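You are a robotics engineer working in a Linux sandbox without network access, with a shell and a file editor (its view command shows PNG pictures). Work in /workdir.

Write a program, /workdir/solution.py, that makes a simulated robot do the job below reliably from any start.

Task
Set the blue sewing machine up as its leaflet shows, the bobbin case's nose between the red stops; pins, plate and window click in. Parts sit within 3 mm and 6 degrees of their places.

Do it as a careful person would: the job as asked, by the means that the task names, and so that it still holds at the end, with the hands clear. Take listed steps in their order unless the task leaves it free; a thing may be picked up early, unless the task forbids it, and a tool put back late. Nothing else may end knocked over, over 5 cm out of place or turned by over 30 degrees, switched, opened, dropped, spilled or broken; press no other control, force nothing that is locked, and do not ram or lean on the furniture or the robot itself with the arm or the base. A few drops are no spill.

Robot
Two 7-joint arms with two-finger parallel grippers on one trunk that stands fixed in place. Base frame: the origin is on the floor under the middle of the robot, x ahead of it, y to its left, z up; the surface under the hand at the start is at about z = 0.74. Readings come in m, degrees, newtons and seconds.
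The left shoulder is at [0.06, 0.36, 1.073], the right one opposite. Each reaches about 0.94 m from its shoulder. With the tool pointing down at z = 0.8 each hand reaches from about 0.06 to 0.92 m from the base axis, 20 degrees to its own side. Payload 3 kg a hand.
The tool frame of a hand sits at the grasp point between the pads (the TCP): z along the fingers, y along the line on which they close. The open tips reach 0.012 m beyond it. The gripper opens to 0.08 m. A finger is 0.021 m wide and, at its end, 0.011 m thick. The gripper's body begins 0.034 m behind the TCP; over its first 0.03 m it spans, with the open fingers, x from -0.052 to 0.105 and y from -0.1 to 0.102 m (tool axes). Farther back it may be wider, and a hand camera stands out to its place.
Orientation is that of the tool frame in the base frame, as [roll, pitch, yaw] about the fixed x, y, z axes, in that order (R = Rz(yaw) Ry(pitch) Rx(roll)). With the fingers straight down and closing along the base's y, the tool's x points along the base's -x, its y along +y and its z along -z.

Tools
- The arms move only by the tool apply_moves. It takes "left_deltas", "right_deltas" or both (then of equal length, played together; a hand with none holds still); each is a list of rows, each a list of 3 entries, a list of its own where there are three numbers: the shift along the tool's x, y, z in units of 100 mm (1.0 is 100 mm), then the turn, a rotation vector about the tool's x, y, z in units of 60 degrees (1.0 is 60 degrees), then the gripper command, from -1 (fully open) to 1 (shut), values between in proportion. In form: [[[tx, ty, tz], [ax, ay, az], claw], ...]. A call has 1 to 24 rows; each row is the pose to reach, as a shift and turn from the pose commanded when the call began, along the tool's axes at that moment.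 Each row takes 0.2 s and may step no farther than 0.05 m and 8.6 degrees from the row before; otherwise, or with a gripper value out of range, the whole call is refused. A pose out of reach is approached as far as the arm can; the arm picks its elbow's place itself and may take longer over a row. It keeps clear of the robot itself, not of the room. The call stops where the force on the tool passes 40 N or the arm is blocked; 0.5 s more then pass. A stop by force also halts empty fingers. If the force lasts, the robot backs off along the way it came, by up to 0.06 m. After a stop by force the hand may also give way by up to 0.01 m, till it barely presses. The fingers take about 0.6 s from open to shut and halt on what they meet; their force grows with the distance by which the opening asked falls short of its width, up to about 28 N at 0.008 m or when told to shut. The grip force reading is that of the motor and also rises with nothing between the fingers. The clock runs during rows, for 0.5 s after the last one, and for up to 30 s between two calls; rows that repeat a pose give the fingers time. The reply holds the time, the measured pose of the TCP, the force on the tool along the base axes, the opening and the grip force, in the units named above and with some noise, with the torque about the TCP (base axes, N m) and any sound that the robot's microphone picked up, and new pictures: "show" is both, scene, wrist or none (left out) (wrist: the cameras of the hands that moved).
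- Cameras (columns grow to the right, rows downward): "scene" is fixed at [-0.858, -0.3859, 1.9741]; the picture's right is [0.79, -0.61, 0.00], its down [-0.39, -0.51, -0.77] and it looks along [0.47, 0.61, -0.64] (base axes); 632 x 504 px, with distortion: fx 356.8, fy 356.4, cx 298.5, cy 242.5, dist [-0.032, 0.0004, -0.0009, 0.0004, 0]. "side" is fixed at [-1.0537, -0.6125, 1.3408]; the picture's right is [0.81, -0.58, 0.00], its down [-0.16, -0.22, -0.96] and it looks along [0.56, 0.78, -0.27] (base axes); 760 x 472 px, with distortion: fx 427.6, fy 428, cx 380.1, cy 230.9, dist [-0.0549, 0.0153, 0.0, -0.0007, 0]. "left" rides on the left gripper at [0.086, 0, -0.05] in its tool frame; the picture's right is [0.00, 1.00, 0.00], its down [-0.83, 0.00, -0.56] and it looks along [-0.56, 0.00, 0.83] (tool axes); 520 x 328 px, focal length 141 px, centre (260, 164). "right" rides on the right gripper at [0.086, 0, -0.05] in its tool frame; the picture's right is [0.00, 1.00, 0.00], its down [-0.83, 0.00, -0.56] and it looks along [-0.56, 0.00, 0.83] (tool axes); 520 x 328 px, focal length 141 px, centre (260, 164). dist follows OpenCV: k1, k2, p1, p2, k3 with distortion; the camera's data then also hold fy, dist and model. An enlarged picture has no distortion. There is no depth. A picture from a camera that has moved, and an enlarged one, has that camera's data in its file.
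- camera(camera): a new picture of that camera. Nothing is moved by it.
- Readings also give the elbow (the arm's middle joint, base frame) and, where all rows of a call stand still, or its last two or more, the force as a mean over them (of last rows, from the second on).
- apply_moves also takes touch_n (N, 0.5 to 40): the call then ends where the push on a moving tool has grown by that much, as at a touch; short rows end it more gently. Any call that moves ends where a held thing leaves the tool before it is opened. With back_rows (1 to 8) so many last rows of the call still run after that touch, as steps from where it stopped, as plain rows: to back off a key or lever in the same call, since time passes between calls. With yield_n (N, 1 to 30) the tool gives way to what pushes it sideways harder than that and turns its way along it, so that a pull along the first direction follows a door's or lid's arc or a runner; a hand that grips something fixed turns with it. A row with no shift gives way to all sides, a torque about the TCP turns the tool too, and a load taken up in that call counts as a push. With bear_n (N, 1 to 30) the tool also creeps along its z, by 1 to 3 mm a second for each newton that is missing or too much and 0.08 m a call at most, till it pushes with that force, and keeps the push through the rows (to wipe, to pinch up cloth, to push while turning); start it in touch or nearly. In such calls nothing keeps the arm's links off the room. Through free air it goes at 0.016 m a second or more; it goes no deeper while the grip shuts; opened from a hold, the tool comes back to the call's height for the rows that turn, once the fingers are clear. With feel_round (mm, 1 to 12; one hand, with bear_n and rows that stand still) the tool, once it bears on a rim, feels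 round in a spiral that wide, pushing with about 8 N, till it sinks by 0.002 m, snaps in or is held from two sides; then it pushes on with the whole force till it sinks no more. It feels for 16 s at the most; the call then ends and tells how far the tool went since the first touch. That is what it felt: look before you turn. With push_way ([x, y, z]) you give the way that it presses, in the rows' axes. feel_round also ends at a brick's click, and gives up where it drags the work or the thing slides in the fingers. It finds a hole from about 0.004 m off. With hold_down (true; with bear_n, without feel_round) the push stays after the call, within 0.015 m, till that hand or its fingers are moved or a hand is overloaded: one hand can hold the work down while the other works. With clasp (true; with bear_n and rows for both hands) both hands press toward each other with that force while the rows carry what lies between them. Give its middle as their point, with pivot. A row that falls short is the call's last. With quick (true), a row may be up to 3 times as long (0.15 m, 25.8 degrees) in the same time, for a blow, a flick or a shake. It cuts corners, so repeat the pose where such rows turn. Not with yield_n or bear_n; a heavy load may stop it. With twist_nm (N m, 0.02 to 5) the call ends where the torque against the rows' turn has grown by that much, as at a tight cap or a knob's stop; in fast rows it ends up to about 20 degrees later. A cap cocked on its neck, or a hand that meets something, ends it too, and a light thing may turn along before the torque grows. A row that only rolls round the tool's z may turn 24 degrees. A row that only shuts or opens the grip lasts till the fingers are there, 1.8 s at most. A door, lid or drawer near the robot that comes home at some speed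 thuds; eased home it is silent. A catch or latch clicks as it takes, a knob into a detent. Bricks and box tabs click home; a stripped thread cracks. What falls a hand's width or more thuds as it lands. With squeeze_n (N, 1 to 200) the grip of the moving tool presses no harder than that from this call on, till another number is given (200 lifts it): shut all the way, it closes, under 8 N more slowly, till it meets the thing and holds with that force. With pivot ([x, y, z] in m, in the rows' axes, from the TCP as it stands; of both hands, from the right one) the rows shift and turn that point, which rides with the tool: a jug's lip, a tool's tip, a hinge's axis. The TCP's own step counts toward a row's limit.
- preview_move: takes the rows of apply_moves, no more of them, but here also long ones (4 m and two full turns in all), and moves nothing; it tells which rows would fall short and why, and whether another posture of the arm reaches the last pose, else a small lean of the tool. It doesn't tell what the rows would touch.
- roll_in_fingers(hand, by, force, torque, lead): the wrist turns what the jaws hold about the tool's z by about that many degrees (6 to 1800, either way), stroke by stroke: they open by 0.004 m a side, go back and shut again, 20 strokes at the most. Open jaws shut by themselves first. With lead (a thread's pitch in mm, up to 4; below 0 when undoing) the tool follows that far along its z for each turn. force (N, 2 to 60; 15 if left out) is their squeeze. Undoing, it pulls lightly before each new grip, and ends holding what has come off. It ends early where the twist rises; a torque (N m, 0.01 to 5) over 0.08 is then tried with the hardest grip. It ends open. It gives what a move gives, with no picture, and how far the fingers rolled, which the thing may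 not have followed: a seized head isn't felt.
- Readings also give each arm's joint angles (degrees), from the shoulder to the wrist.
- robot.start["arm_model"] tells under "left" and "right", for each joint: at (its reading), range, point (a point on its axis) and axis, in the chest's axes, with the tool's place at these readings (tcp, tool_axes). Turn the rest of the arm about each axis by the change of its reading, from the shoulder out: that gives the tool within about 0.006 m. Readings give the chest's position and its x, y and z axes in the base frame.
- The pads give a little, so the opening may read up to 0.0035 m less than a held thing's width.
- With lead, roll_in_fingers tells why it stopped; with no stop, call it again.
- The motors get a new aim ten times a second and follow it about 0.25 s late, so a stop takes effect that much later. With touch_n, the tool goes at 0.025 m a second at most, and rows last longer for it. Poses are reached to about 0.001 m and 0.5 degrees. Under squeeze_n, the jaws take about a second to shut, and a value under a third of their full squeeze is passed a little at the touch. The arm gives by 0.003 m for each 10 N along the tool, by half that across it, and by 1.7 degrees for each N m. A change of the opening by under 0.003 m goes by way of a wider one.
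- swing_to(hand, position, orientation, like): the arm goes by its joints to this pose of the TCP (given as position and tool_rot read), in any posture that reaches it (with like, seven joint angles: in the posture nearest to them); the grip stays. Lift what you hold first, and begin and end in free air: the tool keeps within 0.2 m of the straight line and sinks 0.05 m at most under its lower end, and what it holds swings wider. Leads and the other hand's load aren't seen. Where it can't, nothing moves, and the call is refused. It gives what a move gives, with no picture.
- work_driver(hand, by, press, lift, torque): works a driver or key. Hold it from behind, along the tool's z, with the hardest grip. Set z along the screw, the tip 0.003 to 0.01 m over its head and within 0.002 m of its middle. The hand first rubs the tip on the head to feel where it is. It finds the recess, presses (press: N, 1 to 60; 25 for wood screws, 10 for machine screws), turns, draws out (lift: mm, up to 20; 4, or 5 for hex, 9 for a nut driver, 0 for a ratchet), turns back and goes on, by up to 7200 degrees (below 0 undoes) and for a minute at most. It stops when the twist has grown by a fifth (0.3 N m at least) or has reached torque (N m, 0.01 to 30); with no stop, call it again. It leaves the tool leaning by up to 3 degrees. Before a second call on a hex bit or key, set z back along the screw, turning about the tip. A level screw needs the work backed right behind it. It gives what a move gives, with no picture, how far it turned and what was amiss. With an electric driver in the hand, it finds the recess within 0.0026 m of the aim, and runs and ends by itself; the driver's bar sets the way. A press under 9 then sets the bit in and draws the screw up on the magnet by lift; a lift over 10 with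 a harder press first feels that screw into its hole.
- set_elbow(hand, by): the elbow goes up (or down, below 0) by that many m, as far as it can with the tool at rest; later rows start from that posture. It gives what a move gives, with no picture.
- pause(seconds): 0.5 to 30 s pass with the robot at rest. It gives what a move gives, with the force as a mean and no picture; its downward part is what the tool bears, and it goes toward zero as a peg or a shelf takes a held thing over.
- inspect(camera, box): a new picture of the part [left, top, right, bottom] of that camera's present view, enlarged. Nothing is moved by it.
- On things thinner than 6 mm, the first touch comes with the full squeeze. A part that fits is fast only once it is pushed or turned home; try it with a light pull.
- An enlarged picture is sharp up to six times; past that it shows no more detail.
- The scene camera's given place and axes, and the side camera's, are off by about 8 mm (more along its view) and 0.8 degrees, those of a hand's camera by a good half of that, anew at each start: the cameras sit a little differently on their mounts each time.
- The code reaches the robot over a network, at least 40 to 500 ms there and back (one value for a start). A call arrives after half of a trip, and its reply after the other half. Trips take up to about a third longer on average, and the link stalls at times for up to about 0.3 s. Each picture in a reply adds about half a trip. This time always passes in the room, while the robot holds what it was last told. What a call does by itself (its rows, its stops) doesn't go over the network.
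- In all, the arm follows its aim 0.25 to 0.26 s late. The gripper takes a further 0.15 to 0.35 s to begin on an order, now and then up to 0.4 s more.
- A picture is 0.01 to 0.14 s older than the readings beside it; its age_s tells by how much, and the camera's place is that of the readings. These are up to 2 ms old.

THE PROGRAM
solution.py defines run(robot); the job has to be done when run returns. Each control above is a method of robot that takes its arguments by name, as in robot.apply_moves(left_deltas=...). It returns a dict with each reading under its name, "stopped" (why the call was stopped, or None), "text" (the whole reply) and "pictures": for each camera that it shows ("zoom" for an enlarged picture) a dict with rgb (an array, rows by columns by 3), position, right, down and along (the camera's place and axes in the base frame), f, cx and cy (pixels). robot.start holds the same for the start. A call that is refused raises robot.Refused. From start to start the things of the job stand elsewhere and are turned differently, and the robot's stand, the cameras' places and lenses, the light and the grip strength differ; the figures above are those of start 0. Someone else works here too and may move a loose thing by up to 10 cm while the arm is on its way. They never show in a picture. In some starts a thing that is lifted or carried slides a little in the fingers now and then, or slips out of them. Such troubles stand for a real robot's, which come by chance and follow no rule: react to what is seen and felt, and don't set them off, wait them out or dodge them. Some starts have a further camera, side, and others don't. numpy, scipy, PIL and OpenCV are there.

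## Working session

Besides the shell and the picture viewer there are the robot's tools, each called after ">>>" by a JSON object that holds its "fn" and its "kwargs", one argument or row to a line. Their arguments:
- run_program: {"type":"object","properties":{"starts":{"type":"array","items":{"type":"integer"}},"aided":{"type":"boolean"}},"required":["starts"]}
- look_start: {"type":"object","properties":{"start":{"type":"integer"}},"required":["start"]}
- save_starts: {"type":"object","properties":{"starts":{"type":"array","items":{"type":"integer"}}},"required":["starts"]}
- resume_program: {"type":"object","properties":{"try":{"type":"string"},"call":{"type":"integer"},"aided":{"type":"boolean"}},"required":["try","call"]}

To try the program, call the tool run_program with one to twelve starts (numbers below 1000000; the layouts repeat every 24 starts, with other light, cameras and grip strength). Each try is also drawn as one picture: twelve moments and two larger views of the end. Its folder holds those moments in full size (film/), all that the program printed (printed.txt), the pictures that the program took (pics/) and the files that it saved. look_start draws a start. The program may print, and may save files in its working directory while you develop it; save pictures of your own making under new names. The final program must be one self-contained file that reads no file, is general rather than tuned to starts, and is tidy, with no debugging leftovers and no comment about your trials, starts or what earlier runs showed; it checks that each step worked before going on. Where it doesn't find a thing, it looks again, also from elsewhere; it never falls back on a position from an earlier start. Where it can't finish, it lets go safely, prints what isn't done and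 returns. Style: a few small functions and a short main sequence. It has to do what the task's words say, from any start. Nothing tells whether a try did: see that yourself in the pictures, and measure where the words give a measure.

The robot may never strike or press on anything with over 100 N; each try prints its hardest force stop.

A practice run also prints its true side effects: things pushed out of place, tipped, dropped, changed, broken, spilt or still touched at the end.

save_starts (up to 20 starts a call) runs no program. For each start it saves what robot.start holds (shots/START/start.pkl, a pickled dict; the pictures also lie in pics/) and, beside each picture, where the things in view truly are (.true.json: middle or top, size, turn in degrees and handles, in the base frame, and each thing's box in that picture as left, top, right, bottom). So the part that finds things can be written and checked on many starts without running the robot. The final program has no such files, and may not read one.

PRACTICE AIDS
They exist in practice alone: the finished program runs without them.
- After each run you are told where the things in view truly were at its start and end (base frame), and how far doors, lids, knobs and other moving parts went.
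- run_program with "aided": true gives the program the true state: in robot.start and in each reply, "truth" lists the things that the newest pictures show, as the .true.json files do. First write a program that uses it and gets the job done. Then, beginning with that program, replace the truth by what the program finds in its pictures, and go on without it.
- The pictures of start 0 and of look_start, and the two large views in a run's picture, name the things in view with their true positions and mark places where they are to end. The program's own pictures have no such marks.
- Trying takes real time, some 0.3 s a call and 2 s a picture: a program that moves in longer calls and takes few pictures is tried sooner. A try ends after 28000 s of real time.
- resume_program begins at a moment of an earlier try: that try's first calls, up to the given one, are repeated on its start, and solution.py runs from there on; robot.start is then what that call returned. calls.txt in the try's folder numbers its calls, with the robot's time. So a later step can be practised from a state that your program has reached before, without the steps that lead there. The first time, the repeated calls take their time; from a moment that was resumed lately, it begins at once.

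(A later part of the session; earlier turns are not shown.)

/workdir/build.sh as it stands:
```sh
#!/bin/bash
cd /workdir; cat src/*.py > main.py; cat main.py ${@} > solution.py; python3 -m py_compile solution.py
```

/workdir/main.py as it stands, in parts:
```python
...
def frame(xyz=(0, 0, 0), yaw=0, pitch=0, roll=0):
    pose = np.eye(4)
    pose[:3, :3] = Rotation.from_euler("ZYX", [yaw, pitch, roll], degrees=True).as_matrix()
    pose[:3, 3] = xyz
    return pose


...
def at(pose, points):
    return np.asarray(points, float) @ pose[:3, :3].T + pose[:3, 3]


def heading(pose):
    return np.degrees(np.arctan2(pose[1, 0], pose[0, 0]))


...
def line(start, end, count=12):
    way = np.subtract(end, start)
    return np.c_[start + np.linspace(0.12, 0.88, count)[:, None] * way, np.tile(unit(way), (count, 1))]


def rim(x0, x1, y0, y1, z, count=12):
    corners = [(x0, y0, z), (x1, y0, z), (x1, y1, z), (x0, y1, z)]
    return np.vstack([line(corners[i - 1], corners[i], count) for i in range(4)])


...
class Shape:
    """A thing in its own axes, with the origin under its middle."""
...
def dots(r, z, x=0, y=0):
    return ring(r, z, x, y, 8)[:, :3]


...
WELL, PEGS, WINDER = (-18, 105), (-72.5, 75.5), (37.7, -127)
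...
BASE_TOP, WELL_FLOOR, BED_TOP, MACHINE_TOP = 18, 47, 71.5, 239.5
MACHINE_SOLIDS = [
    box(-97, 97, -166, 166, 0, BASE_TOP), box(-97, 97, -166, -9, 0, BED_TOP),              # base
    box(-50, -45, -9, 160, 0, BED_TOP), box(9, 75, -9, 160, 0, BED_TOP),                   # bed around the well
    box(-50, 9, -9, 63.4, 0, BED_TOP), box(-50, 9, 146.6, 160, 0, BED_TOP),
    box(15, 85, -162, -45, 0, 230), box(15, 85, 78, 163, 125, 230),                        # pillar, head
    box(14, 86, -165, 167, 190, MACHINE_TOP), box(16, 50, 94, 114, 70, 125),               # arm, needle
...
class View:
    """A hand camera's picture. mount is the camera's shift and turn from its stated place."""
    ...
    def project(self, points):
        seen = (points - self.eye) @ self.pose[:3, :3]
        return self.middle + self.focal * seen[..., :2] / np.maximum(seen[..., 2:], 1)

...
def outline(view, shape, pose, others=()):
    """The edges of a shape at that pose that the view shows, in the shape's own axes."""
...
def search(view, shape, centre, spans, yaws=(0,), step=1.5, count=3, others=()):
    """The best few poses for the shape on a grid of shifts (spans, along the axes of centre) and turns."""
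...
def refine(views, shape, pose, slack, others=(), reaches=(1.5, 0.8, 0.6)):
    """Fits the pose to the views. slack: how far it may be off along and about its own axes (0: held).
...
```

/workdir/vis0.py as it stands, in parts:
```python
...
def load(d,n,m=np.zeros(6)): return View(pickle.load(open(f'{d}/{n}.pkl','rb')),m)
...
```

```bash
cd /workdir; cat src/c_vision.py src/d_arm.py
```

```text
# ---------------------------------------------------------------- vision

class View:
    """A hand camera's picture. mount is the camera's shift and turn from its stated place."""

    def __init__(self, picture, mount):
        left, _, right = np.linalg.svd(np.stack([picture["right"], picture["down"], picture["along"]], 1))
        self.stated = frame(1000 * np.asarray(picture["position"]))
        self.stated[:3, :3] = left @ right
        self.focal, self.middle = picture["f"], np.array([picture["cx"], picture["cy"]]) - 0.5
        self.rgb = cv2.GaussianBlur(picture["rgb"].astype(np.float32), (0, 0), 0.8)
        self.size = np.array(self.rgb.shape[1::-1])
        self.remount(mount)

    def remount(self, mount):
        self.pose = self.stated @ moved(np.eye(4), mount[:3], mount[3:])
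        self.eye = self.pose[:3, 3]

    def project(self, points):
        seen = (points - self.eye) @ self.pose[:3, :3]
        return self.middle + self.focal * seen[..., :2] / np.maximum(seen[..., 2:], 1)

    def scale(self, point):
        """Pixels per mm at a point."""
        return self.focal / max((point - self.eye) @ self.pose[:3, 2], 20)

    def inside(self, pixels):
        return ((pixels > 2) & (pixels < self.size - 3)).all(-1)

    def read(self, image, pixels):
        """The image's values at the pixels; zero outside the picture."""
        index = np.clip(np.rint(pixels), 0, self.size - 1).astype(int)
        return image[index[..., 1], index[..., 0]] * self.inside(pixels)

    def normals(self, points, directions):
        along = unit(self.project(points + 0.1 * directions) - self.project(points))
        return along[..., ::-1] * (1, -1)

    def colour(self, name):
        """Mask of the pixels with that colour, taking the greyest part of the picture for white balance."""
        logs = np.log(self.rgb + 6)
        sample = logs[::4, ::4].reshape(-1, 3)
        grey = sample[(np.ptp(sample, axis=1) < 0.25) & (sample[:, 1] > 3.7)]
        r, g, b = np.moveaxis(logs - (np.median(grey, 0) if len(grey) > 50 else 4.7), -1, 0)
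        plain = (abs(r - g) < 0.2) & (abs(b - g) < 0.2)
        return {"red": r - g > 0.6, "teal": g - r > 0.35, "yellow": g - b > 0.6, "blue": b - r > 0.17,
                "wood": (r - g > 0.15) & (r - g < 0.6) & (g - b > 0.2), "dark": (g < -0.35) & (r - g < 0.4),
                "grey": plain & (g > -0.75), "light": plain & (g > -0.25)}[name]

    def grain(self, blur):
        """Direction of the edges as a complex image of doubled angles, near 1 in size on any clear edge."""
        logs = cv2.GaussianBlur(np.log(self.rgb + 12), (0, 0), 0.6 * blur)
        slope = ((cv2.Sobel(logs, -1, 1, 0) + 1j * cv2.Sobel(logs, -1, 0, 1)) ** 2).sum(2)
        return slope / (abs(slope) + 12 * np.median(abs(slope)) + 1e-6)

    def edges_near(self, points, directions, reach):
        """The strongest edge within reach of each point: its pixel, its normal and whether there is one."""
        pixels, normals = self.project(points), self.normals(points, directions)
        span = max(2.0, reach * self.scale(points.mean(0)))
        steps = np.arange(-span - 1, span + 1.01, 0.5)
        across = pixels[:, None] + steps[:, None] * normals[:, None]
        strip = across + np.multiply.outer((-1.5, 0, 1.5), normals[:, None, ::-1] * (1, -1))
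        shades = np.log(12 + np.stack([map_coordinates(self.rgb[..., k], [strip[..., 1], strip[..., 0]], order=1,
                                                       mode="nearest").mean(0) for k in range(3)], -1))
        slope = norm(shades[:, 2:] - shades[:, :-2], axis=2)
        peak = np.clip(slope.argmax(1), 1, slope.shape[1] - 2)
        before, top, after = (slope[np.arange(len(points)), peak + k] for k in (-1, 0, 1))
        offset = steps[peak + 1] + 0.25 * np.clip((before - after) / (before - 2 * top + after - 1e-9), -2, 2)
        found = (top > 0.03) & (top >= before) & (top >= after) & self.inside(pixels)
        return pixels + offset[:, None] * normals, normals, found


def unhidden(points, eye, things):
    """Which of the points no thing hides from the eye."""
    rays = points[:, None] + np.geomspace(1.5, 200, 30)[:, None] * unit(eye - points)[:, None]
    rays = np.where((norm(rays - points[:, None], axis=2) < norm(eye - points, axis=1)[:, None])[..., None], rays, eye)
    return np.all([thing.distance(rays).min(1) > -0.4 for thing in things], axis=0)


def outline(view, shape, pose, others=()):
    """The edges of a shape at that pose that the view shows, in the shape's own axes."""
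    x, y, _ = at(inv(pose), view.eye)
    edges = list(shape.edges)
    for (r0, z0, r1, z1), side in product(shape.flanks, (-1, 1)):
        angle = np.arctan2(y, x) + side * np.arccos(min(1, r0 / np.hypot(x, y)))
        out = np.array([np.cos(angle), np.sin(angle)])
        edges.append(line((*r0 * out, z0), (*r1 * out, z1), int(np.clip(abs(z1 - z0) / 2, 5, 30))))
    edges = np.vstack(edges)
    return edges[unhidden(at(pose, edges[:, :3]), view.eye, [Thing("", shape, pose), *others])]


def search(view, shape, centre, spans, yaws=(0,), step=1.5, count=3, others=()):
    """The best few poses for the shape on a grid of shifts (spans, along the axes of centre) and turns."""
    shifts = np.array(list(product(*(np.arange(-(s // step), s // step + 1) * step for s in spans))))
    shifts = shifts @ centre[:3, :3].T
    grain = view.grain(max(1.0, 0.6 * step * view.scale(centre[:3, 3])))
    masks = [(view.colour(name), points) for name, points in shape.colours]
    found = []
    for yaw in yaws:
        pose, trial, tint = centre @ frame(yaw=yaw), shifts, np.ones(len(shifts))
        for mask, points in masks:
            tint = tint * np.minimum(1, 3 * view.read(mask, view.project(at(pose, points) + trial[:, None])).mean(1))
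            trial, tint = trial[tint > 0.5], tint[tint > 0.5]
        edges = outline(view, shape, pose, others) if len(trial) else []
        if len(edges):
            points = at(pose, edges[:, :3]) + trial[:, None]
            normals = view.normals(points, edges[:, 3:] @ pose[:3, :3].T) @ (1, -1j)
            score = (view.read(grain, view.project(points)) * normals ** 2).real.mean(1) * tint
            found += [(score[i], moved(pose, trial[i])) for i in np.argsort(-score)[:300]]
    best = []
    for _, pose in sorted(found, key=lambda item: -item[0]):
        if len(best) < count and all(norm(pose[:3, 3] - other[:3, 3]) > 4 * step for other in best):
            best.append(pose)
    return best


def match(view, shape, pose, reach, others=()):
    """Ties the shape's outline to the picture's edges. Gives the misfit in mm as a function of the pose."""
    edges = outline(view, shape, pose, others)
    edges = edges[view.inside(view.project(at(pose, edges[:, :3])))]
    if len(edges) < 10:
        return lambda trial: np.full(10, 9.0)
    points = at(pose, edges[:, :3])
    pixels, normals, found = view.edges_near(points, edges[:, 3:] @ pose[:3, :3].T, reach)
    scale = view.scale(points.mean(0))
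    return lambda trial: np.where(found, ((view.project(at(trial, edges[:, :3])) - pixels) * normals).sum(1) / scale, 9)


def refine(views, shape, pose, slack, others=(), reaches=(1.5, 0.8, 0.6)):
    """Fits the pose to the views. slack: how far it may be off along and about its own axes (0: held).

    Gives the pose and the share of the outline that lies on an edge."""
    def varied(change):
        change = change * slack
        return pose @ moved(np.eye(4), change[:3], change[3:])

    change = np.zeros(6)
    for reach in reaches:
        misfits = [match(view, shape, varied(change), reach, others) for view in views]
        change = least_squares(lambda c: np.concatenate([m(varied(c)) for m in misfits] + [0.3 * c]), change,
                               loss="cauchy", f_scale=0.2, max_nfev=25).x
    good = [abs(match(view, shape, varied(change), 1.2, others)(varied(change)))
            < max(0.4, 0.7 / view.scale(pose[:3, 3])) for view in views]
    return varied(change), np.concatenate(good).mean()


def fit_mount(views, shape, pose):
    """The camera mount and the shape's pose that best explain all views, and the typical misfit."""
    matches = []
    for view in views:
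        for guess in search(view, shape, pose, (14, 14, 0), count=1):
            guess, share = refine([view], shape, guess, (9, 9, 9, 0, 0, 3))
            if share > 0.5:
                matches.append((view, match(view, shape, guess, 0.6)))
    if len(matches) < 4:
        raise Trouble("the machine shows in too few pictures")

    def misfit(x):
        for view, _ in matches:
            view.remount(x[:6])
        return np.concatenate([m(moved(pose, x[6:9], (0, 0, x[9]))) for _, m in matches] + [x[:6] / (8, 8, 8, 1, 1, 1)])

    x = np.zeros(10)
    for scale in (2, 0.2):
        x = least_squares(misfit, x, loss="cauchy", f_scale=scale).x
    return x[:6], moved(pose, x[6:9], (0, 0, x[9])), np.median(abs(misfit(x)))


# ---------------------------------------------------------------- an arm

CAMERA = frame((86.3, 0, -50.5), 90, 0, -34.25)     # in the tool's axes
BODY_POINTS = skin(BODY)
REACH = 712                                         # from the shoulder to the wrist


class Arm:
    def __init__(self, robot, side, things):
        self.robot, self.side, self.things = robot, side, things
        self.sign = 1 if side == "left" else -1
        self.shoulder = 1000 * np.add(robot.start["arm_model"][side]["point"][0], robot.start["chest position"])
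        self.mount = np.zeros(6)
        self.held, self.grip = None, None           # the thing in the fingers and its pose in the tool's axes
        self.note(robot.start)
        self.opening = 80

    def note(self, reply):
        roll, pitch, yaw = reply[self.side + "_tool_rot"]
        self.pose = frame(1000 * np.array(reply[self.side + "_position"]), yaw, pitch, roll)
        self.width = 1000 * reply[self.side + "_gripper_width"]
        self.force = np.array(reply.get(self.side + "_mean force", reply[self.side + "_force"]))
        if self.held:
            self.held.pose = self.pose @ self.grip

    def rows(self, poses):
        steps = [inv(self.pose) @ pose for pose in poses]
        claw = float(np.clip(1 - self.opening / 40, -1, 1))
        return {self.side + "_deltas": [[(s[:3, 3] / 100).tolist(), (turn_vector(s) / 60).tolist(), claw] for s in steps]}

    def play(self, poses, **options):
        """Runs through the poses. Gives why it stopped, or None."""
        for first in range(0, len(poses), 24):
            reply = self.robot.apply_moves(**self.rows(poses[first:first + 24]), show="none", **options)
            self.note(reply)
            if reply["stopped"] or "out of reach" in reply["text"] and norm((self.pose - poses[first:first + 24][-1])[:3, 3]) > 3:
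                return reply["stopped"] or "out of reach"

    def split(self, pose):
        """An orientation as the lean of the fingers and a yaw within the range of the last joint."""
        axis = np.cross((0, 0, -1), pose[:3, 2])
        lean = unit(axis) * np.degrees(np.arccos(np.clip(-pose[2, 2], -1, 1)))
        least = -225 if self.sign > 0 else -135
        return np.r_[lean, (heading(moved(pose, 0, -lean) @ tool(0)) - least) % 360 + least]

    def between(self, waypoints, step=35, angle=7.5):
        """Poses along straight lines through the waypoints, without the first."""
        poses = []
        for start, end in zip(waypoints, waypoints[1:]):
            a, b = np.r_[start[:3, 3], self.split(start)], np.r_[end[:3, 3], self.split(end)]
            count = int(max(norm((b - a)[:3]) / step, 1.1 * norm((b - a)[3:]) / angle)) + 1
            poses += [moved(tool(x[:3], x[6]), 0, x[3:6]) for x in np.linspace(a, b, count + 1)[1:]]
        return poses

    def go(self, *waypoints, step=35):
        poses = self.between([self.pose, *waypoints], step)
        stopped = self.play(poses + poses[-1:])
        if stopped:
            raise Trouble(f"the {self.side} hand was stopped: {stopped}")

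    def settle(self, goal, within=0.35, tries=4):
        """Comes to the goal closely: a dying wiggle frees the joints from their friction."""
        for _ in range(tries):
            if norm((self.pose - goal)[:3, 3]) < within:
                return
            sizes = np.linspace(1, 0, 9) * (-1) ** np.arange(9)
            self.play([moved(goal, s * np.array([1.3, 1.3, 0.6]), s * np.full(3, 0.4)) for s in sizes])

    def touch(self, goal, force, step=1.0):
        """Moves slowly toward the goal. Tells whether it met that force on the way."""
        return self.play(self.between([self.pose, goal], step), touch_n=force) is not None

    def set_opening(self, opening, squeeze=200):
        self.opening = opening
        self.play([self.pose] * 2, squeeze_n=squeeze)

    def wrist(self, pose):
        hub = at(pose, (0, 0, -207))
        back = self.shoulder - hub
        return hub, hub + 88 * unit(back - pose[:3, 2] * (back @ pose[:3, 2]))

    def spare_reach(self, pose):
        """How far the arm is from being stretched, or from the end of its wrist's joints."""
        wrist = self.wrist(pose)[1] - self.shoulder
        length, level = norm(wrist), norm(wrist[:2])
        if length > REACH:
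            return REACH - length
        slope = np.degrees(np.arctan2(-wrist[2], level) + np.arccos((length ** 2 + 47600) / (786 * length))) + 12
        forward = np.degrees(np.arctan2(pose[:2, 2] @ wrist[:2] / level, -pose[2, 2]))
        spin = self.sign * (self.split(pose)[3] - np.degrees(np.arctan2(wrist[1], wrist[0])))
        return min(REACH - length, 3 * (120 - slope - forward), 2 * (108 - spin), 2 * (spin + 198))

    def clearance(self, pose, opening=None, ignore=(), load=None):
        """The least distance of hand, forearm and load (a thing and its grip) from everything else."""
        held, grip = load or (self.held, self.grip)
        tips = skin(fingers(self.width if opening is None else opening), 10)
        points = at(pose, np.vstack([BODY_POINTS, tips] + ([at(grip, skin(held.shape.solids))] if held else [])))
        hub, wrist = self.wrist(pose)
        joints = [hub, wrist] + [wrist + d * unit(self.shoulder - wrist + (0, 0, 120)) for d in (40, 80, 120, 160)]
        table = self.things[0].pose[2, 3]
        least = points[:len(BODY_POINTS), 2].min() - table
        points, radii = np.vstack([points, joints]), np.r_[np.zeros(len(points)), np.full(len(joints), 54)]
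        for thing in self.things:
            if thing.pose is not None and thing is not held and thing not in ignore:
                if thing.distance(pose[:3, 3]) < 330:
                    least = min(least, (thing.distance(points) - radii).min())
        return least

    def routes(self, goal):
        """Ways to the goal, the shortest first: straight, or up, across and down, nearer to the robot if need be."""
        table, routes = self.things[0].pose[2, 3], [[goal]]
        for height, back in product((60, 120, 200, 300, 380, 440), (0, 70, 150)):
            ends = [raised(pose, max(0, table + height - pose[2, 3])) for pose in (self.pose, goal)]
            drawn = [moved(pose, back * unit((self.shoulder - pose[:3, 3]) * (1, 1, 0))) for pose in ends]
            routes.append([ends[0], *drawn, ends[1], goal] if back else [*ends, goal])
            if back:
                routes.append([*drawn, goal])
        return sorted(routes, key=lambda r: norm(np.diff([p[:3, 3] for p in [self.pose, *r]], axis=0), axis=1).sum())

    def travel(self, goal, then=()):
        """Goes to the goal by a clear way, if there is one and the arm can go on to the later poses."""
        ends = [(pose[:3, 3], self.clearance(pose)) for pose in (self.pose, goal)]

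        def is_clear(pose):
            need = min([25] + [gap - 2 + 0.1 * norm(pose[:3, 3] - end) for end, gap in ends])
            return self.spare_reach(pose) > -8 and self.clearance(pose) > need

        previews = 0
        for route in self.routes(goal) if ends[1][1] > 0 else ():
            if all(is_clear(pose) for pose in self.between([self.pose, *route], 20, 12)):
                rows = self.between([self.pose, *route, *then], 400, 45)
                if "short" not in self.robot.preview_move(**self.rows(rows[:24]))["text"]:
                    self.go(*[b for a, b in zip([self.pose] + route, route) if abs(a - b).max() > 1e-6] or [goal])
                    return True
                previews += 1
                if previews == 3:
                    break
        return False

    def look(self, point, radius):
        """An enlarged picture of what lies within radius of the point."""
        x, y, depth = at(inv(self.pose @ CAMERA), point)
        focal = self.robot.start["pictures"][self.side]["f"]
        middle, half = (260, 164) + focal * np.array([x, y]) / max(depth, 20), max(focal * radius / max(depth, 20), 20)
        half = np.minimum(np.array([520 / 328, 1]) * half, (260, 164))
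        middle = np.clip(middle, half, (520, 328) - half)
        window = [int(round(v)) for v in (*middle - half, *middle + half)]
        return View(self.robot.inspect(camera=self.side, box=window)["pictures"]["zoom"], self.mount)


def viewpoint(point, away, yaw, tilt, lean):
    """The hand's pose from which its camera sees the point that far away and lean degrees off its axis."""
    pose = tool((0, 0, 0), yaw, tilt)
    return moved(pose, point - at(pose @ CAMERA @ frame(roll=-lean), (0, 0, away)))
```

View /workdir/start0/pics/000_scene.png

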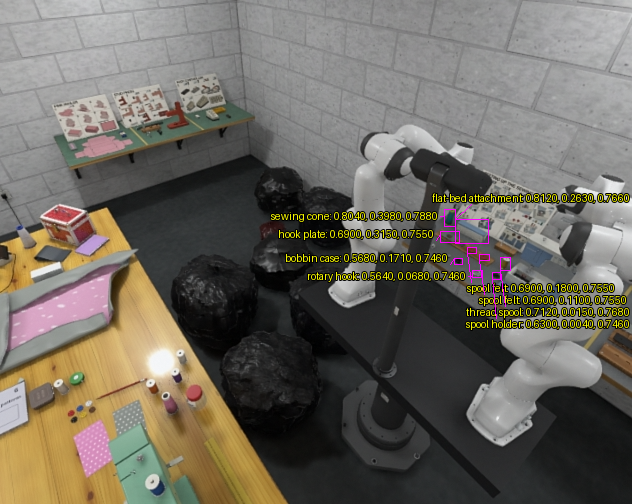

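```bash
cd /workdir; ls start0 start0/pics shots/1 shots/1/pics runs/005_start0 runs/006_start0 runs/006_start0/pics | head -150; python3 -c "
import pickle
L=pickle.load(open('layouts.pkl','rb'))
print(L[0][0])
for t in L[0][1]: print(t)
"
```

```text
runs/005_start0:
att_side.pkl
att_top.pkl
bare_side.pkl
bare_top.pkl
c0.pkl
c1.pkl
c2.pkl
c3.pkl
c4.pkl
c5.pkl
c6.pkl
c7.pkl
calls.txt
case_side.pkl
case_top.pkl
cone_side.pkl
cone_top.pkl
felt_side.pkl
felt_top.pkl
film
film.png
holder_side.pkl
holder_top.pkl
hook_side.pkl
hook_top.pkl
leaf0.pkl
leaf1.pkl
leaf2.pkl
mt0.pkl
mt1.pkl
mt2.pkl
mw0.pkl
mw1.pkl
mw2.pkl
mw3.pkl
mw4.pkl
pegs0.pkl
pegs1.pkl
pegs2.pkl
pegs3.pkl
pegs4.pkl
pics
pins_side.pkl
pins_top.pkl
plate_side.pkl
plate_top.pkl
printed.txt
solution.py
spool_side.pkl
spool_top.pkl
top00.pkl
top01.pkl
top02.pkl
top10.pkl
top11.pkl
top12.pkl
top20.pkl
top21.pkl
top22.pkl
well0.pkl
well1.pkl
well2.pkl
well3.pkl
well4.pkl
window_side.pkl
window_top.pkl
wound_side.pkl
wound_top.pkl

runs/006_start0:
bed0.pkl
bed1.pkl
bed2.pkl
bed3.pkl
bed4.pkl
calls.txt
film
film.png
hand0.pkl
hand1.pkl
hand2.pkl
hand3.pkl
lc0.pkl
lc1.pkl
lc2.pkl
lc3.pkl
lc4.pkl
lc5.pkl
lc6.pkl
lc7.pkl
pics
printed.txt
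rc0.pkl
rc1.pkl
rc2.pkl
rc3.pkl
rc4.pkl
rc5.pkl
rc6.pkl
rc7.pkl
side0.pkl
solution.py
top0.pkl
top3.pkl
top7.pkl
well0.pkl
well1.pkl
well2.pkl
well3.pkl
well4.pkl
wind1.pkl
wind3.pkl
wind4.pkl
wind7.pkl

runs/006_start0/pics:
000_left.json
000_left.png
000_right.json
000_right.png
000_scene.json
000_scene.png
000_side.json
000_side.png
005_zoom.json
005_zoom.png
008_zoom.json
008_zoom.png
012_zoom.json
012_zoom.png
015_zoom.json
015_zoom.png
019_zoom.json
019_zoom.png
022_zoom.json
022_zoom.png
026_zoom.json
026_zoom.png
029_zoom.json
029_zoom.png
034_zoom.json
034_zoom.png
035_zoom.json
035_zoom.png
039_zoom.json
039_zoom.png
040_zoom.json
040_zoom.png
043_zoom.json
[ 0.658 -0.2  ]
{'name': 'rotary hook', 'centre': [0.564, 0.068, 0.746], 'size': [0.042, 0.042, 0.011], 'yaw': -2.0, 'tilt': 0, 'foot_top_z': [0.74, 0.751], 'box': [151, 113, 172, 131]}
{'name': 'bobbin case', 'centre': [0.568, 0.171, 0.746], 'size': [0.03, 0.041, 0.012], 'yaw': 163.0, 'tilt': 0, 'foot_top_z': [0.74, 0.752], 'box': [194, 117, 212, 130]}
{'name': 'wound bobbin', 'centre': [0.561, 0.228, 0.746], 'size': [0.02, 0.02, 0.012], 'yaw': -105.0, 'tilt': 0, 'foot_top_z': [0.74, 0.752], 'box': [221, 116, 231, 125]}
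{'name': 'bare bobbin', 'centre': [0.564, 0.324, 0.746], 'size': [0.02, 0.02, 0.012], 'yaw': -115.0, 'tilt': 0, 'foot_top_z': [0.74, 0.752], 'box': [261, 117, 269, 126]}
{'name': 'flat-bed attachment', 'centre': [0.812, 0.263, 0.766], 'size': [0.156, 0.042, 0.052], 'yaw': 92.0, 'tilt': 0, 'foot_top_z': [0.74, 0.792], 'box': [220, 187, 270, 209]}
{'name': 'spool felt', 'centre': [0.69, 0.18, 0.755], 'size': [0.046, 0.046, 0.004], 'yaw': -90.0, 'tilt': 0, 'foot_top_z': [0.753, 0.757], 'box': [207, 159, 223, 172]}
{'name': 'spool felt', 'centre': [0.69, 0.11, 0.755], 'size': [0.046, 0.046, 0.004], 'yaw': -90.0, 'tilt': 0, 'foot_top_z': [0.753, 0.757], 'box': [183, 159, 200, 172]}
{'name': 'sewing cone', 'centre': [0.804, 0.398, 0.788], 'size': [0.04, 0.038, 0.095], 'yaw': 13.0, 'tilt': 0, 'foot_top_z': [0.74, 0.835], 'box': [280, 186, 295, 216]}
{'name': 'thread spool', 'centre': [0.712, 0.015, 0.768], 'size': [0.029, 0.029, 0.056], 'yaw': 77.0, 'tilt': 0, 'foot_top_z': [0.74, 0.796], 'box': [148, 165, 170, 185]}
{'name': 'spool holder', 'centre': [0.63, 0.004, 0.746], 'size': [0.034, 0.034, 0.013], 'yaw': -112.0, 'tilt': 0, 'foot_top_z': [0.74, 0.753], 'box': [142, 140, 156, 151]}
{'name': 'hook plate', 'centre': [0.69, 0.315, 0.755], 'size': [0.082, 0.053, 0.005], 'yaw': -90.0, 'tilt': 0, 'foot_top_z': [0.753, 0.758], 'box': [247, 157, 276, 173]}
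{'name': 'bobbin window', 'centre': [0.69, 0.235, 0.758], 'size': [0.034, 0.034, 0.01], 'yaw': -90.0, 'tilt': 0, 'foot_top_z': [0.753, 0.763], 'box': [228, 160, 240, 170]}
{'name': 'spool pin', 'centre': [0.837, 0.102, 0.793], 'size': [0.009, 0.009, 0.094], 'yaw': -86.0, 'tilt': 0, 'foot_top_z': [0.746, 0.84]}
{'name': 'spool pin', 'centre': [0.84, 0.047, 0.793], 'size': [0.009, 0.009, 0.094], 'yaw': -86.0, 'tilt': 0, 'foot_top_z': [0.746, 0.84]}
```

```bash
cd /workdir; cat lib0.py | head -80; cat sheet.py; ls v | head -80; python3 -c "
import pickle
p=pickle.load(open('runs/005_start0/leaf0.pkl','rb'))
print(type(p), p.keys() if hasattr(p,'keys') else '')
s=pickle.load(open('shots/1/start.pkl','rb'))
print(s.keys()); print(s['text']); print(s['pictures'].keys()); print({k:v for k,v in s['pictures']['left'].items() if k!='rgb'})
"
```

```text
import numpy as np, cv2, pickle, time
from scipy.spatial.transform import Rotation as Rot
A=np.array
DOWN=np.diag([-1.,1.,-1.])
def rot(axis,deg): return Rot.from_euler(axis,deg,degrees=True).as_matrix()
def pose(yaw=0,pitch=0,roll=0):
    "fingers down; pitch>0 tips the fingers forward (+x); then yaw about z"
    return rot('z',yaw)@rot('y',-pitch)@rot('x',roll)@DOWN
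def remarks(rep):
    return ' / '.join(l for l in rep['text'].split('\n') if not l.startswith(('clock','left_','right_','chest','left joints','right joints')))
class Arm:
    def __init__(s,robot,side):
        s.r=robot; s.side=side; s.read(robot.start); s.p=s.mp.copy(); s.R=s.mR.copy()
        s.claw=-1. if s.width>0.078 else 1.
    def read(s,rep):
        s.rep=rep; k=s.side
        s.mp=A(rep[k+'_position']); s.mR=Rot.from_euler('xyz',rep[k+'_tool_rot'],degrees=True).as_matrix()
        s.force=A(rep[k+'_force']); s.width=rep[k+'_gripper_width']
    def rows(s,poses,**kw):
        rows=[[list(map(float,s.R.T@(p-s.p)/.1)),list(map(float,Rot.from_matrix(s.R.T@R).as_rotvec(degrees=True)/60)),float(c)] for p,R,c in poses]
        kw.setdefault('show','none')
        rep=s.r.apply_moves(**{s.side+'_deltas':rows},**kw); s.read(rep)
        s.claw=poses[-1][2]
        note=remarks(rep)
        if note: print('NOTE',s.side,note,'| want',np.round(poses[-1][0],4),'at',s.mp,'F',s.force)
        if rep['stopped'] or np.linalg.norm(s.mp-poses[-1][0])>.004: s.p,s.R=s.mp.copy(),s.mR.copy()
        else: s.p,s.R=A(poses[-1][0],float),poses[-1][1]
        return rep
    def go(s,p=None,R=None,claw=None,step=.04,turn=8,**kw):
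        p=s.p if p is None else A(p,float); R=s.R if R is None else R; claw=s.claw if claw is None else claw
        rv=Rot.from_matrix(s.R.T@R).as_rotvec(degrees=True)
        n=int(max(1,np.ceil(np.linalg.norm(p-s.p)/step),np.ceil(np.linalg.norm(rv)/turn)))
        P=[(s.p+(p-s.p)*i/n,s.R@Rot.from_rotvec(rv*i/n,degrees=True).as_matrix(),claw) for i in range(1,n+1)]
        for i in range(0,n,24):
            rep=s.rows(P[i:i+24],**kw)
            if rep['stopped']: break
        return rep
    def look_from(s,cam,R):
        return s.go(A(cam)-R@A([.086,0,-.05]),R)
    def pic(s): return s.r.camera(camera=s.side)['pictures'][s.side]
    def zoom(s,box): return s.r.inspect(camera=s.side,box=[int(b) for b in box])['pictures']['zoom']
    def zoom_at(s,pt,rad):
        c=s.mp+s.mR@A([.086,0,-.05]); M=s.mR@A([[0,1,0],[-.8266,0,-.5628],[-.5628,0,.8266]]).T
        q=M.T@(A(pt)-c); u,v=260+141.2*q[0]/q[2],164+141.2*q[1]/q[2]; r=141.2*rad/q[2]
        return s.zoom([max(0,u-r),max(0,v-r),min(520,u+r),min(328,v+r)])
def save(name,pic):
    pickle.dump(pic,open(name+'.pkl','wb')); cv2.imwrite(name+'.png',pic['rgb'][...,::-1])
    print(name,pic['rgb'].shape,pic['f'],pic['cx'],pic['cy'])
def aim(arm,pt,dist,yaw=0,pitch=0,lean=0):
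    "put the camera dist from pt, with pt lean degrees from the optical axis (toward the fingers)"
    R=pose(yaw,pitch); a=np.radians(34.25+lean)
    d=R@A([-np.sin(a),0,np.cos(a)])
    arm.look_from(A(pt)-dist*d,R); arm.go()
    e=np.linalg.norm(arm.mp-arm.p)
    if e>.003: print('short by',round(e,4),pt,yaw,pitch)
def snap(arm,name,pic=None):
    pic=pic or arm.pic(); pic=dict(pic); pic['tp']=arm.mp; pic['tR']=arm.mR
    pickle.dump(pic,open(name+'.pkl','wb'))
import sys,pickle,numpy as np,cv2
def sheet(d,names,cols=4,crop=True,scale=1,out='v/a.png'):
    ims=[]
    for n in names:
        p=pickle.load(open(f'{d}/{n}.pkl','rb')); im=p['rgb'][::-1,::-1,::-1]
        if crop: im=im[:,96:424]
        im=cv2.resize(im,None,fx=scale,fy=scale,interpolation=cv2.INTER_CUBIC if scale>1 else cv2.INTER_AREA)
        cv2.putText(im,n,(3,14),0,.5,(0,255,255),1); ims.append(im)
    while len(ims)%cols: ims.append(ims[0]*0)
    cv2.imwrite(out,np.vstack([np.hstack(ims[i:i+cols]) for i in range(0,len(ims),cols)]))
if __name__=='__main__':
    sheet(sys.argv[1],sys.argv[5:],int(sys.argv[2]),int(sys.argv[3]),float(sys.argv[4]))
a.png
b.png
c.png
leaf.png
<class 'dict'> dict_keys(['position', 'right', 'down', 'along', 'f', 'cx', 'cy', 'age_s', 'rgb', 'tp', 'tR'])
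dict_keys(['stopped', 'text', 'clock', 'left_position', 'left_tool_rot', 'left_force', 'left_wrist_torque', 'left_gripper_width', 'left_grasp_force', 'left_joint angles', 'left_elbow', 'right_position', 'right_tool_rot', 'right_force', 'right_wrist_torque', 'right_gripper_width', 'right_grasp_force', 'right_joint angles', 'right_elbow', 'chest position', 'chest axes', 'pictures', 'arm_model'])
clock: 0.0
left_position: [0.5588, 0.2779, 1.1236]
left_tool_rot: [180.0, 0.0, 180.0]
left_force: [0.5, -0.6, 0.1]
left_wrist_torque: [-0.01, 0.0, 0.0]
left_gripper_width: 0.0801
left_grasp_force: 0.0
left_joint angles: [5.9, -9.2, 3.3, 121.2, 0.6, 68.0, 8.9]
left_elbow: [0.0874, 0.3517, 1.3981]
right_position: [0.5338, -0.2673, 1.0958]
right_tool_rot: [-180.0, 0.0, -180.0]
right_force: [-0.1, 0.4, 0.2]
right_wrist_torque: [-0.01, -0.04, 0.0]
right_gripper_width: 0.0801
right_grasp_force: 0.0
right_joint angles: [6.0, -12.2, 4.7, 128.5, 1.1, 63.7, 10.2]
right_elbow: [0.075, -0.3527, 1.3992]
chest position: [-0.0, 0.0, 1.0727]
chest axes: [[1.0, 0.0, 0.0], [0.0, 1.0, 0.0], [0.0, 0.0, 1.0]]
dict_keys(['scene', 'right', 'left', 'side'])
{'position': array([0.474 , 0.278 , 1.1726]), 'right': array([4.e-04, 1.e+00, 6.e-04]), 'down': array([ 8.271e-01, -7.000e-04,  5.620e-01]), 'along': array([ 5.620e-01,  2.000e-04, -8.271e-01]), 'f': 141.2, 'cx': 260.0, 'cy': 164.0, 'age_s': 0.022}
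```

View /workdir/v/leaf.png

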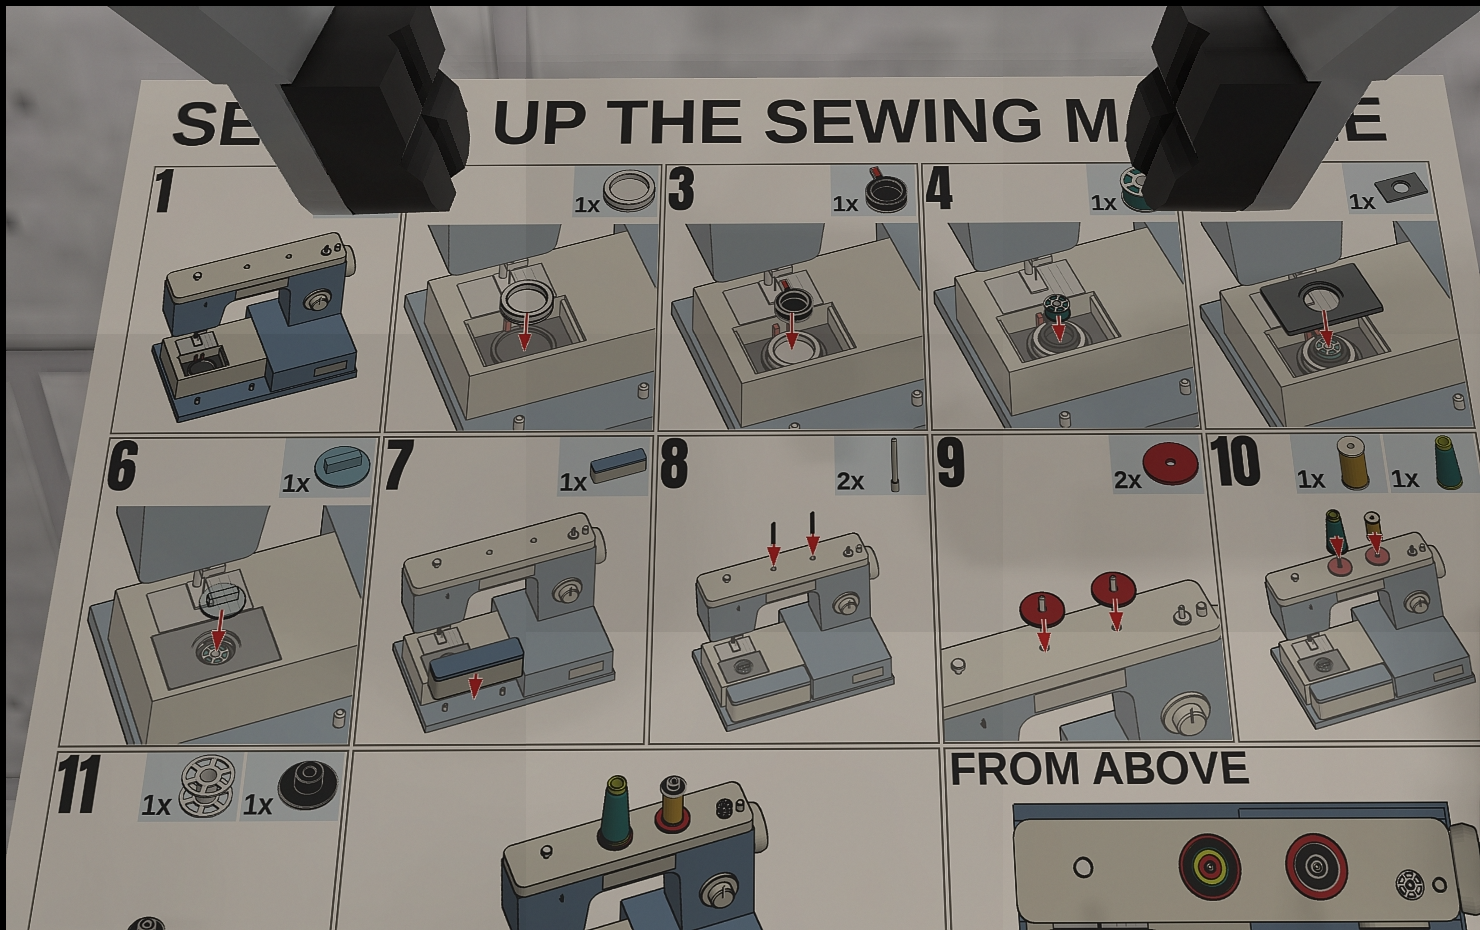

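```bash
cd /workdir; python3 - <<'E'
import pickle,numpy as np,cv2
ims=[]
for s in (0,1,2,3,4,5):
    st=pickle.load(open(f'shots/{s}/start.pkl','rb'))
    ims.append(np.hstack([st['pictures'][k]['rgb'][::-1,::-1,::-1] for k in ('left','right')]))
    print(s,st['left_position'],st['right_position'])
cv2.imwrite('v/a.png',np.vstack(ims[:4]))
E
```

```text
0 [0.5391, 0.3108, 1.0427] [0.6154, -0.1933, 1.0918]
1 [0.5588, 0.2779, 1.1236] [0.5338, -0.2673, 1.0958]
2 [0.5293, 0.24, 1.0735] [0.4964, -0.1552, 1.0706]
3 [0.4754, 0.3113, 1.1026] [0.4062, -0.0589, 1.0974]
4 [0.4783, 0.2467, 1.0847] [0.5484, -0.1891, 1.0418]
5 [0.5476, 0.1948, 1.076] [0.5144, -0.1812, 1.0441]
```

View /workdir/v/a.png

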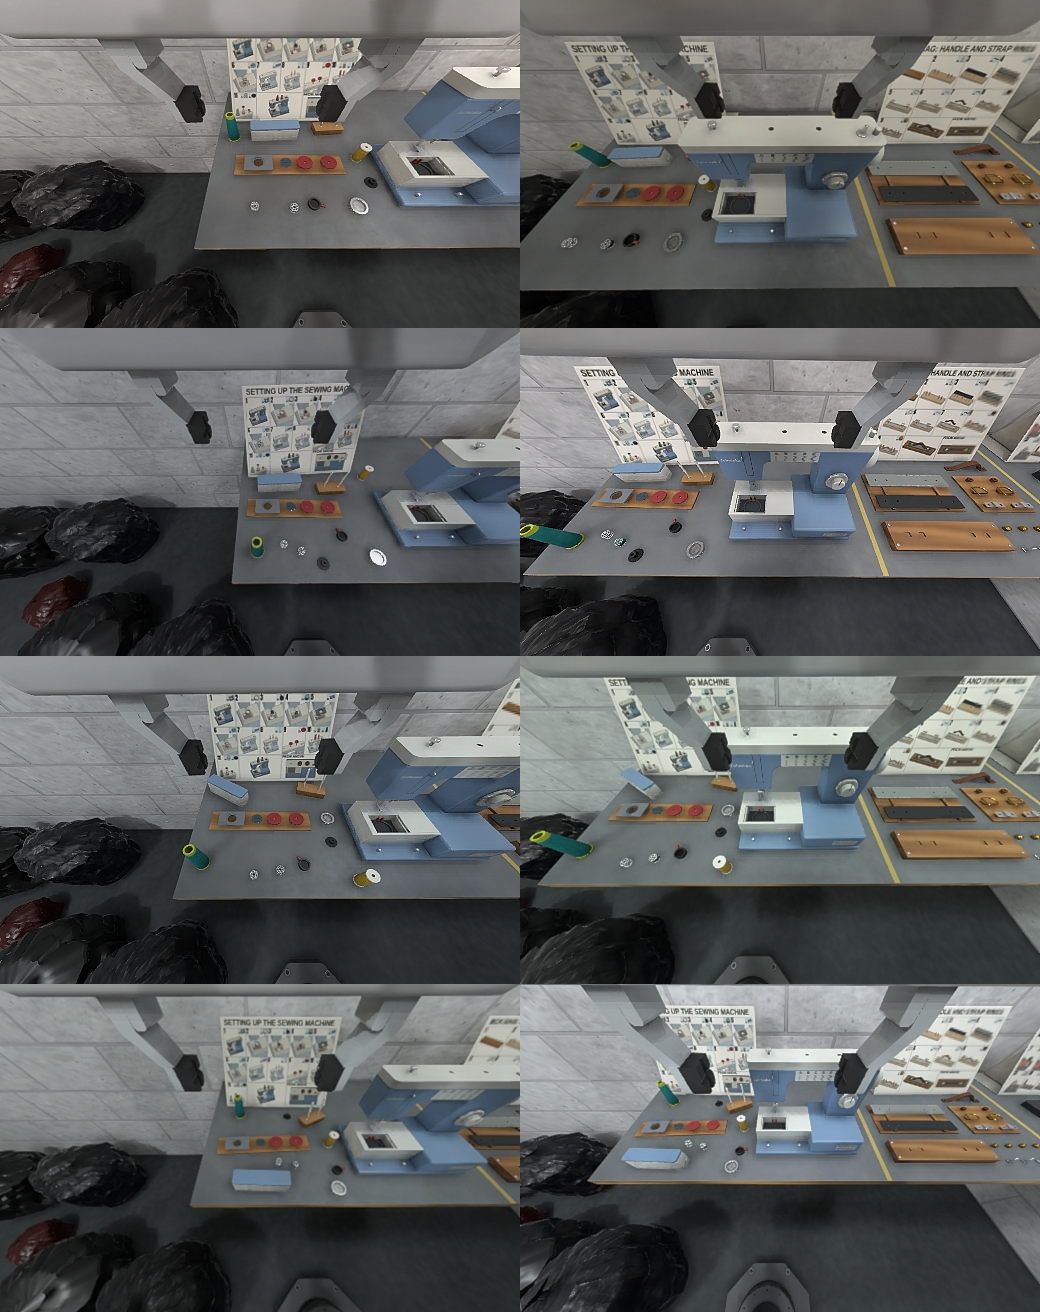

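```bash
cd /workdir; cat > dbg.py <<'E'
"dev helpers"
import pickle,cv2,numpy as np
from main import *
def metre_mount(f):
    m=np.load(f); return np.r_[m[:3]*1000,np.degrees(m[3:])]
def draw(view,items,scale=2,flip=True,label=None):
    im=np.clip(view.rgb,0,255).astype(np.uint8)[...,::-1]
    im=cv2.resize(im,None,fx=scale,fy=scale,interpolation=cv2.INTER_CUBIC)
    for shape,pose in items:
        e=outline(view,shape,pose)
        for u,v in (view.project(at(pose,e[:,:3]))+.5)*scale-.5:
            if abs(u)<1e4 and abs(v)<1e4: cv2.circle(im,(int(u*16),int(v*16)),12,(0,255,0),-1,cv2.LINE_AA,4)
    if flip: im=im[::-1,::-1].copy()
    if label: cv2.putText(im,label,(3,14),0,.5,(0,255,255),1)
    return im
def tile(ims,cols,out='v/a.png'):
    ims=list(ims)
    while len(ims)%cols: ims.append(ims[0]*0)
    cv2.imwrite(out,np.vstack([np.hstack(ims[i:i+cols]) for i in range(0,len(ims),cols)]))
def load_pic(run,n):
    import json,glob
    f=glob.glob(f'{run}/pics/{n:03d}_*.json')[0]
    d=json.load(open(f)); d['rgb']=cv2.imread(f[:-5]+'.png')[...,::-1]
    return d
E
./build.sh; cat runs/006_start0/pics/005_zoom.json; cat > t1.py <<'E'
from dbg import *
import time
L=pickle.load(open('layouts.pkl','rb'))
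M=Shape(MACHINE_SOLIDS,[rim(14,86,-165,167,MACHINE_TOP-1,16),rim(-45,9,63.4,146.6,BED_TOP,6),line((-50,-9,BED_TOP),(-50,160,BED_TOP)),line((-50,-9,BED_TOP),(15,-9,BED_TOP),6),
  line((-97,-166,BED_TOP),(-97,-9,BED_TOP)),line((-97,-9,BASE_TOP),(-97,166,BASE_TOP))],
  [("blue",rim(-85,-30,-150,-25,BED_TOP,4)[:,:3]),("blue",line((-85,0,BASE_TOP),(-85,160,BASE_TOP))[:,:3]),("dark",dots(12,BED_TOP,*WELL)),("light",rim(-40,0,5,50,BED_TOP,3)[:,:3])],period=360)
ims=[]
for s in range(24):
    st=pickle.load(open(f'shots/{s}/start.pkl','rb'))
    vs=[View(st['pictures'][k],np.zeros(6)) for k in ('right','left')]
    t=time.time()
    g=search(vs[0],M,frame((700,-200,740)),(200,250,0),yaws=range(-15,16,5),step=5,count=2)
    out=[]
    for p in g:
        p,sh=refine(vs[:1],M,p,(10,10,0,0,0,5),reaches=(6,4,3))
        out.append((np.round(p[:3,3]-np.r_[L[s][0]*1000,740]),round(heading(p),1),round(sh,2)))
    print(s,out,round(time.time()-t,1))
    if s<6: ims.append(draw(vs[0],[(M,g[0])] if g else [],1))
tile(ims,2)
E
python3 t1.py
```

```text
{"position": [0.6415, 0.1444, 1.0532], "right": [0.0013, 1.0, -0.0003], "down": [0.9866, -0.0012, 0.1632], "along": [0.1632, -0.0006, -0.9866], "f": 1103.1, "cx": 263.9, "cy": 171.8, "age_s": 0.033}0 [(array([1., 2., 0.]), np.float64(-0.1), np.float64(0.7)), (array([  1., -25.,   0.]), np.float64(-0.4), np.float64(0.49))] 1.0
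1 [(array([-2.,  5.,  0.]), np.float64(-0.0), np.float64(0.58)), (array([ -2., -24.,   0.]), np.float64(0.1), np.float64(0.43))] 1.0
2 [(array([ 1., -8.,  0.]), np.float64(0.3), np.float64(0.32)), (array([ 2., 26.,  0.]), np.float64(1.3), np.float64(0.44))] 0.8
3 [(array([7., 8., 0.]), np.float64(0.1), np.float64(0.48)), (array([ 5., 22.,  0.]), np.float64(1.2), np.float64(0.52))] 0.9
4 [(array([ 2., -5.,  0.]), np.float64(0.9), np.float64(0.54)), (array([ 1., 11.,  0.]), np.float64(1.4), np.float64(0.63))] 1.0
5 [(array([1., 3., 0.]), np.float64(1.6), np.float64(0.52)), (array([  1., -21.,   0.]), np.float64(1.7), np.float64(0.44))] 0.7
6 [(array([-5.,  0.,  0.]), np.float64(-0.8), np.float64(0.53)), (array([-2., 17.,  0.]), np.float64(1.8), np.float64(0.54))] 0.9
7 [(array([ 7., -0.,  0.]), np.float64(1.2), np.float64(0.66)), (array([  7., -20.,   0.]), np.float64(1.2), np.float64(0.48))] 0.9
8 [(array([-3.,  4.,  0.]), np.float64(0.0), np.float64(0.58)), (array([ -3., -28.,   0.]), np.float64(0.9), np.float64(0.46))] 0.9
9 [(array([-3., -0.,  0.]), np.float64(-0.5), np.float64(0.56)), (array([ -3., -26.,   0.]), np.float64(-0.4), np.float64(0.37))] 1.0
10 [(array([-8.,  1.,  0.]), np.float64(0.3), np.float64(0.43)), (array([-10.,  24.,   0.]), np.float64(-0.9), np.float64(0.57))] 0.9
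11 [(array([-5., -0.,  0.]), np.float64(-0.0), np.float64(0.35)), (array([ -8., -33.,   0.]), np.float64(-4.2), np.float64(0.26))] 1.0
12 [(array([  0., -10.,   0.]), np.float64(0.0), np.float64(0.63)), (array([0., 5., 0.]), np.float64(-0.0), np.float64(0.5))] 1.0
13 [(array([2., 1., 0.]), np.float64(1.2), np.float64(0.44)), (array([-18.,  -3.,   0.]), np.float64(-9.6), np.float64(0.24))] 0.8
14 [(array([-5., -3.,  0.]), np.float64(0.5), np.float64(0.49)), (array([-4., 18.,  0.]), np.float64(0.7), np.float64(0.47))] 0.9
15 [(array([-8., -3.,  0.]), np.float64(0.2), np.float64(0.4)), (array([-8., 22.,  0.]), np.float64(0.3), np.float64(0.41))] 1.0
16 [(array([-6., -3.,  0.]), np.float64(-0.4), np.float64(0.65)), (array([-5., 12.,  0.]), np.float64(-0.4), np.float64(0.53))] 1.1
17 [(array([ 2., -3.,  0.]), np.float64(-0.0), np.float64(0.63)), (array([  2., -38.,   0.]), np.float64(-0.0), np.float64(0.43))] 1.0
18 [(array([-0., -4.,  0.]), np.float64(1.2), np.float64(0.63)), (array([ -2., -32.,   0.]), np.float64(0.2), np.float64(0.39))] 1.0
19 [(array([ 8., -0.,  0.]), np.float64(-0.9), np.float64(0.3)), (array([  6., -33.,   0.]), np.float64(0.6), np.float64(0.33))] 1.1
20 [(array([ 3., -3.,  0.]), np.float64(1.1), np.float64(0.53)), (array([ 5., 19.,  0.]), np.float64(0.1), np.float64(0.43))] 1.0
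21 [(array([-2., -1.,  0.]), np.float64(-0.6), np.float64(0.63)), (array([ 0., 15.,  0.]), np.float64(0.9), np.float64(0.65))] 1.1
22 [(array([2., 3., 0.]), np.float64(1.5), np.float64(0.47)), (array([16., -1.,  0.]), np.float64(6.2), np.float64(0.46))] 1.0
23 [(array([1., 1., 0.]), np.float64(1.0), np.float64(0.55)), (array([ 0., 24.,  0.]), np.float64(1.2), np.float64(0.51))] 1.0
```

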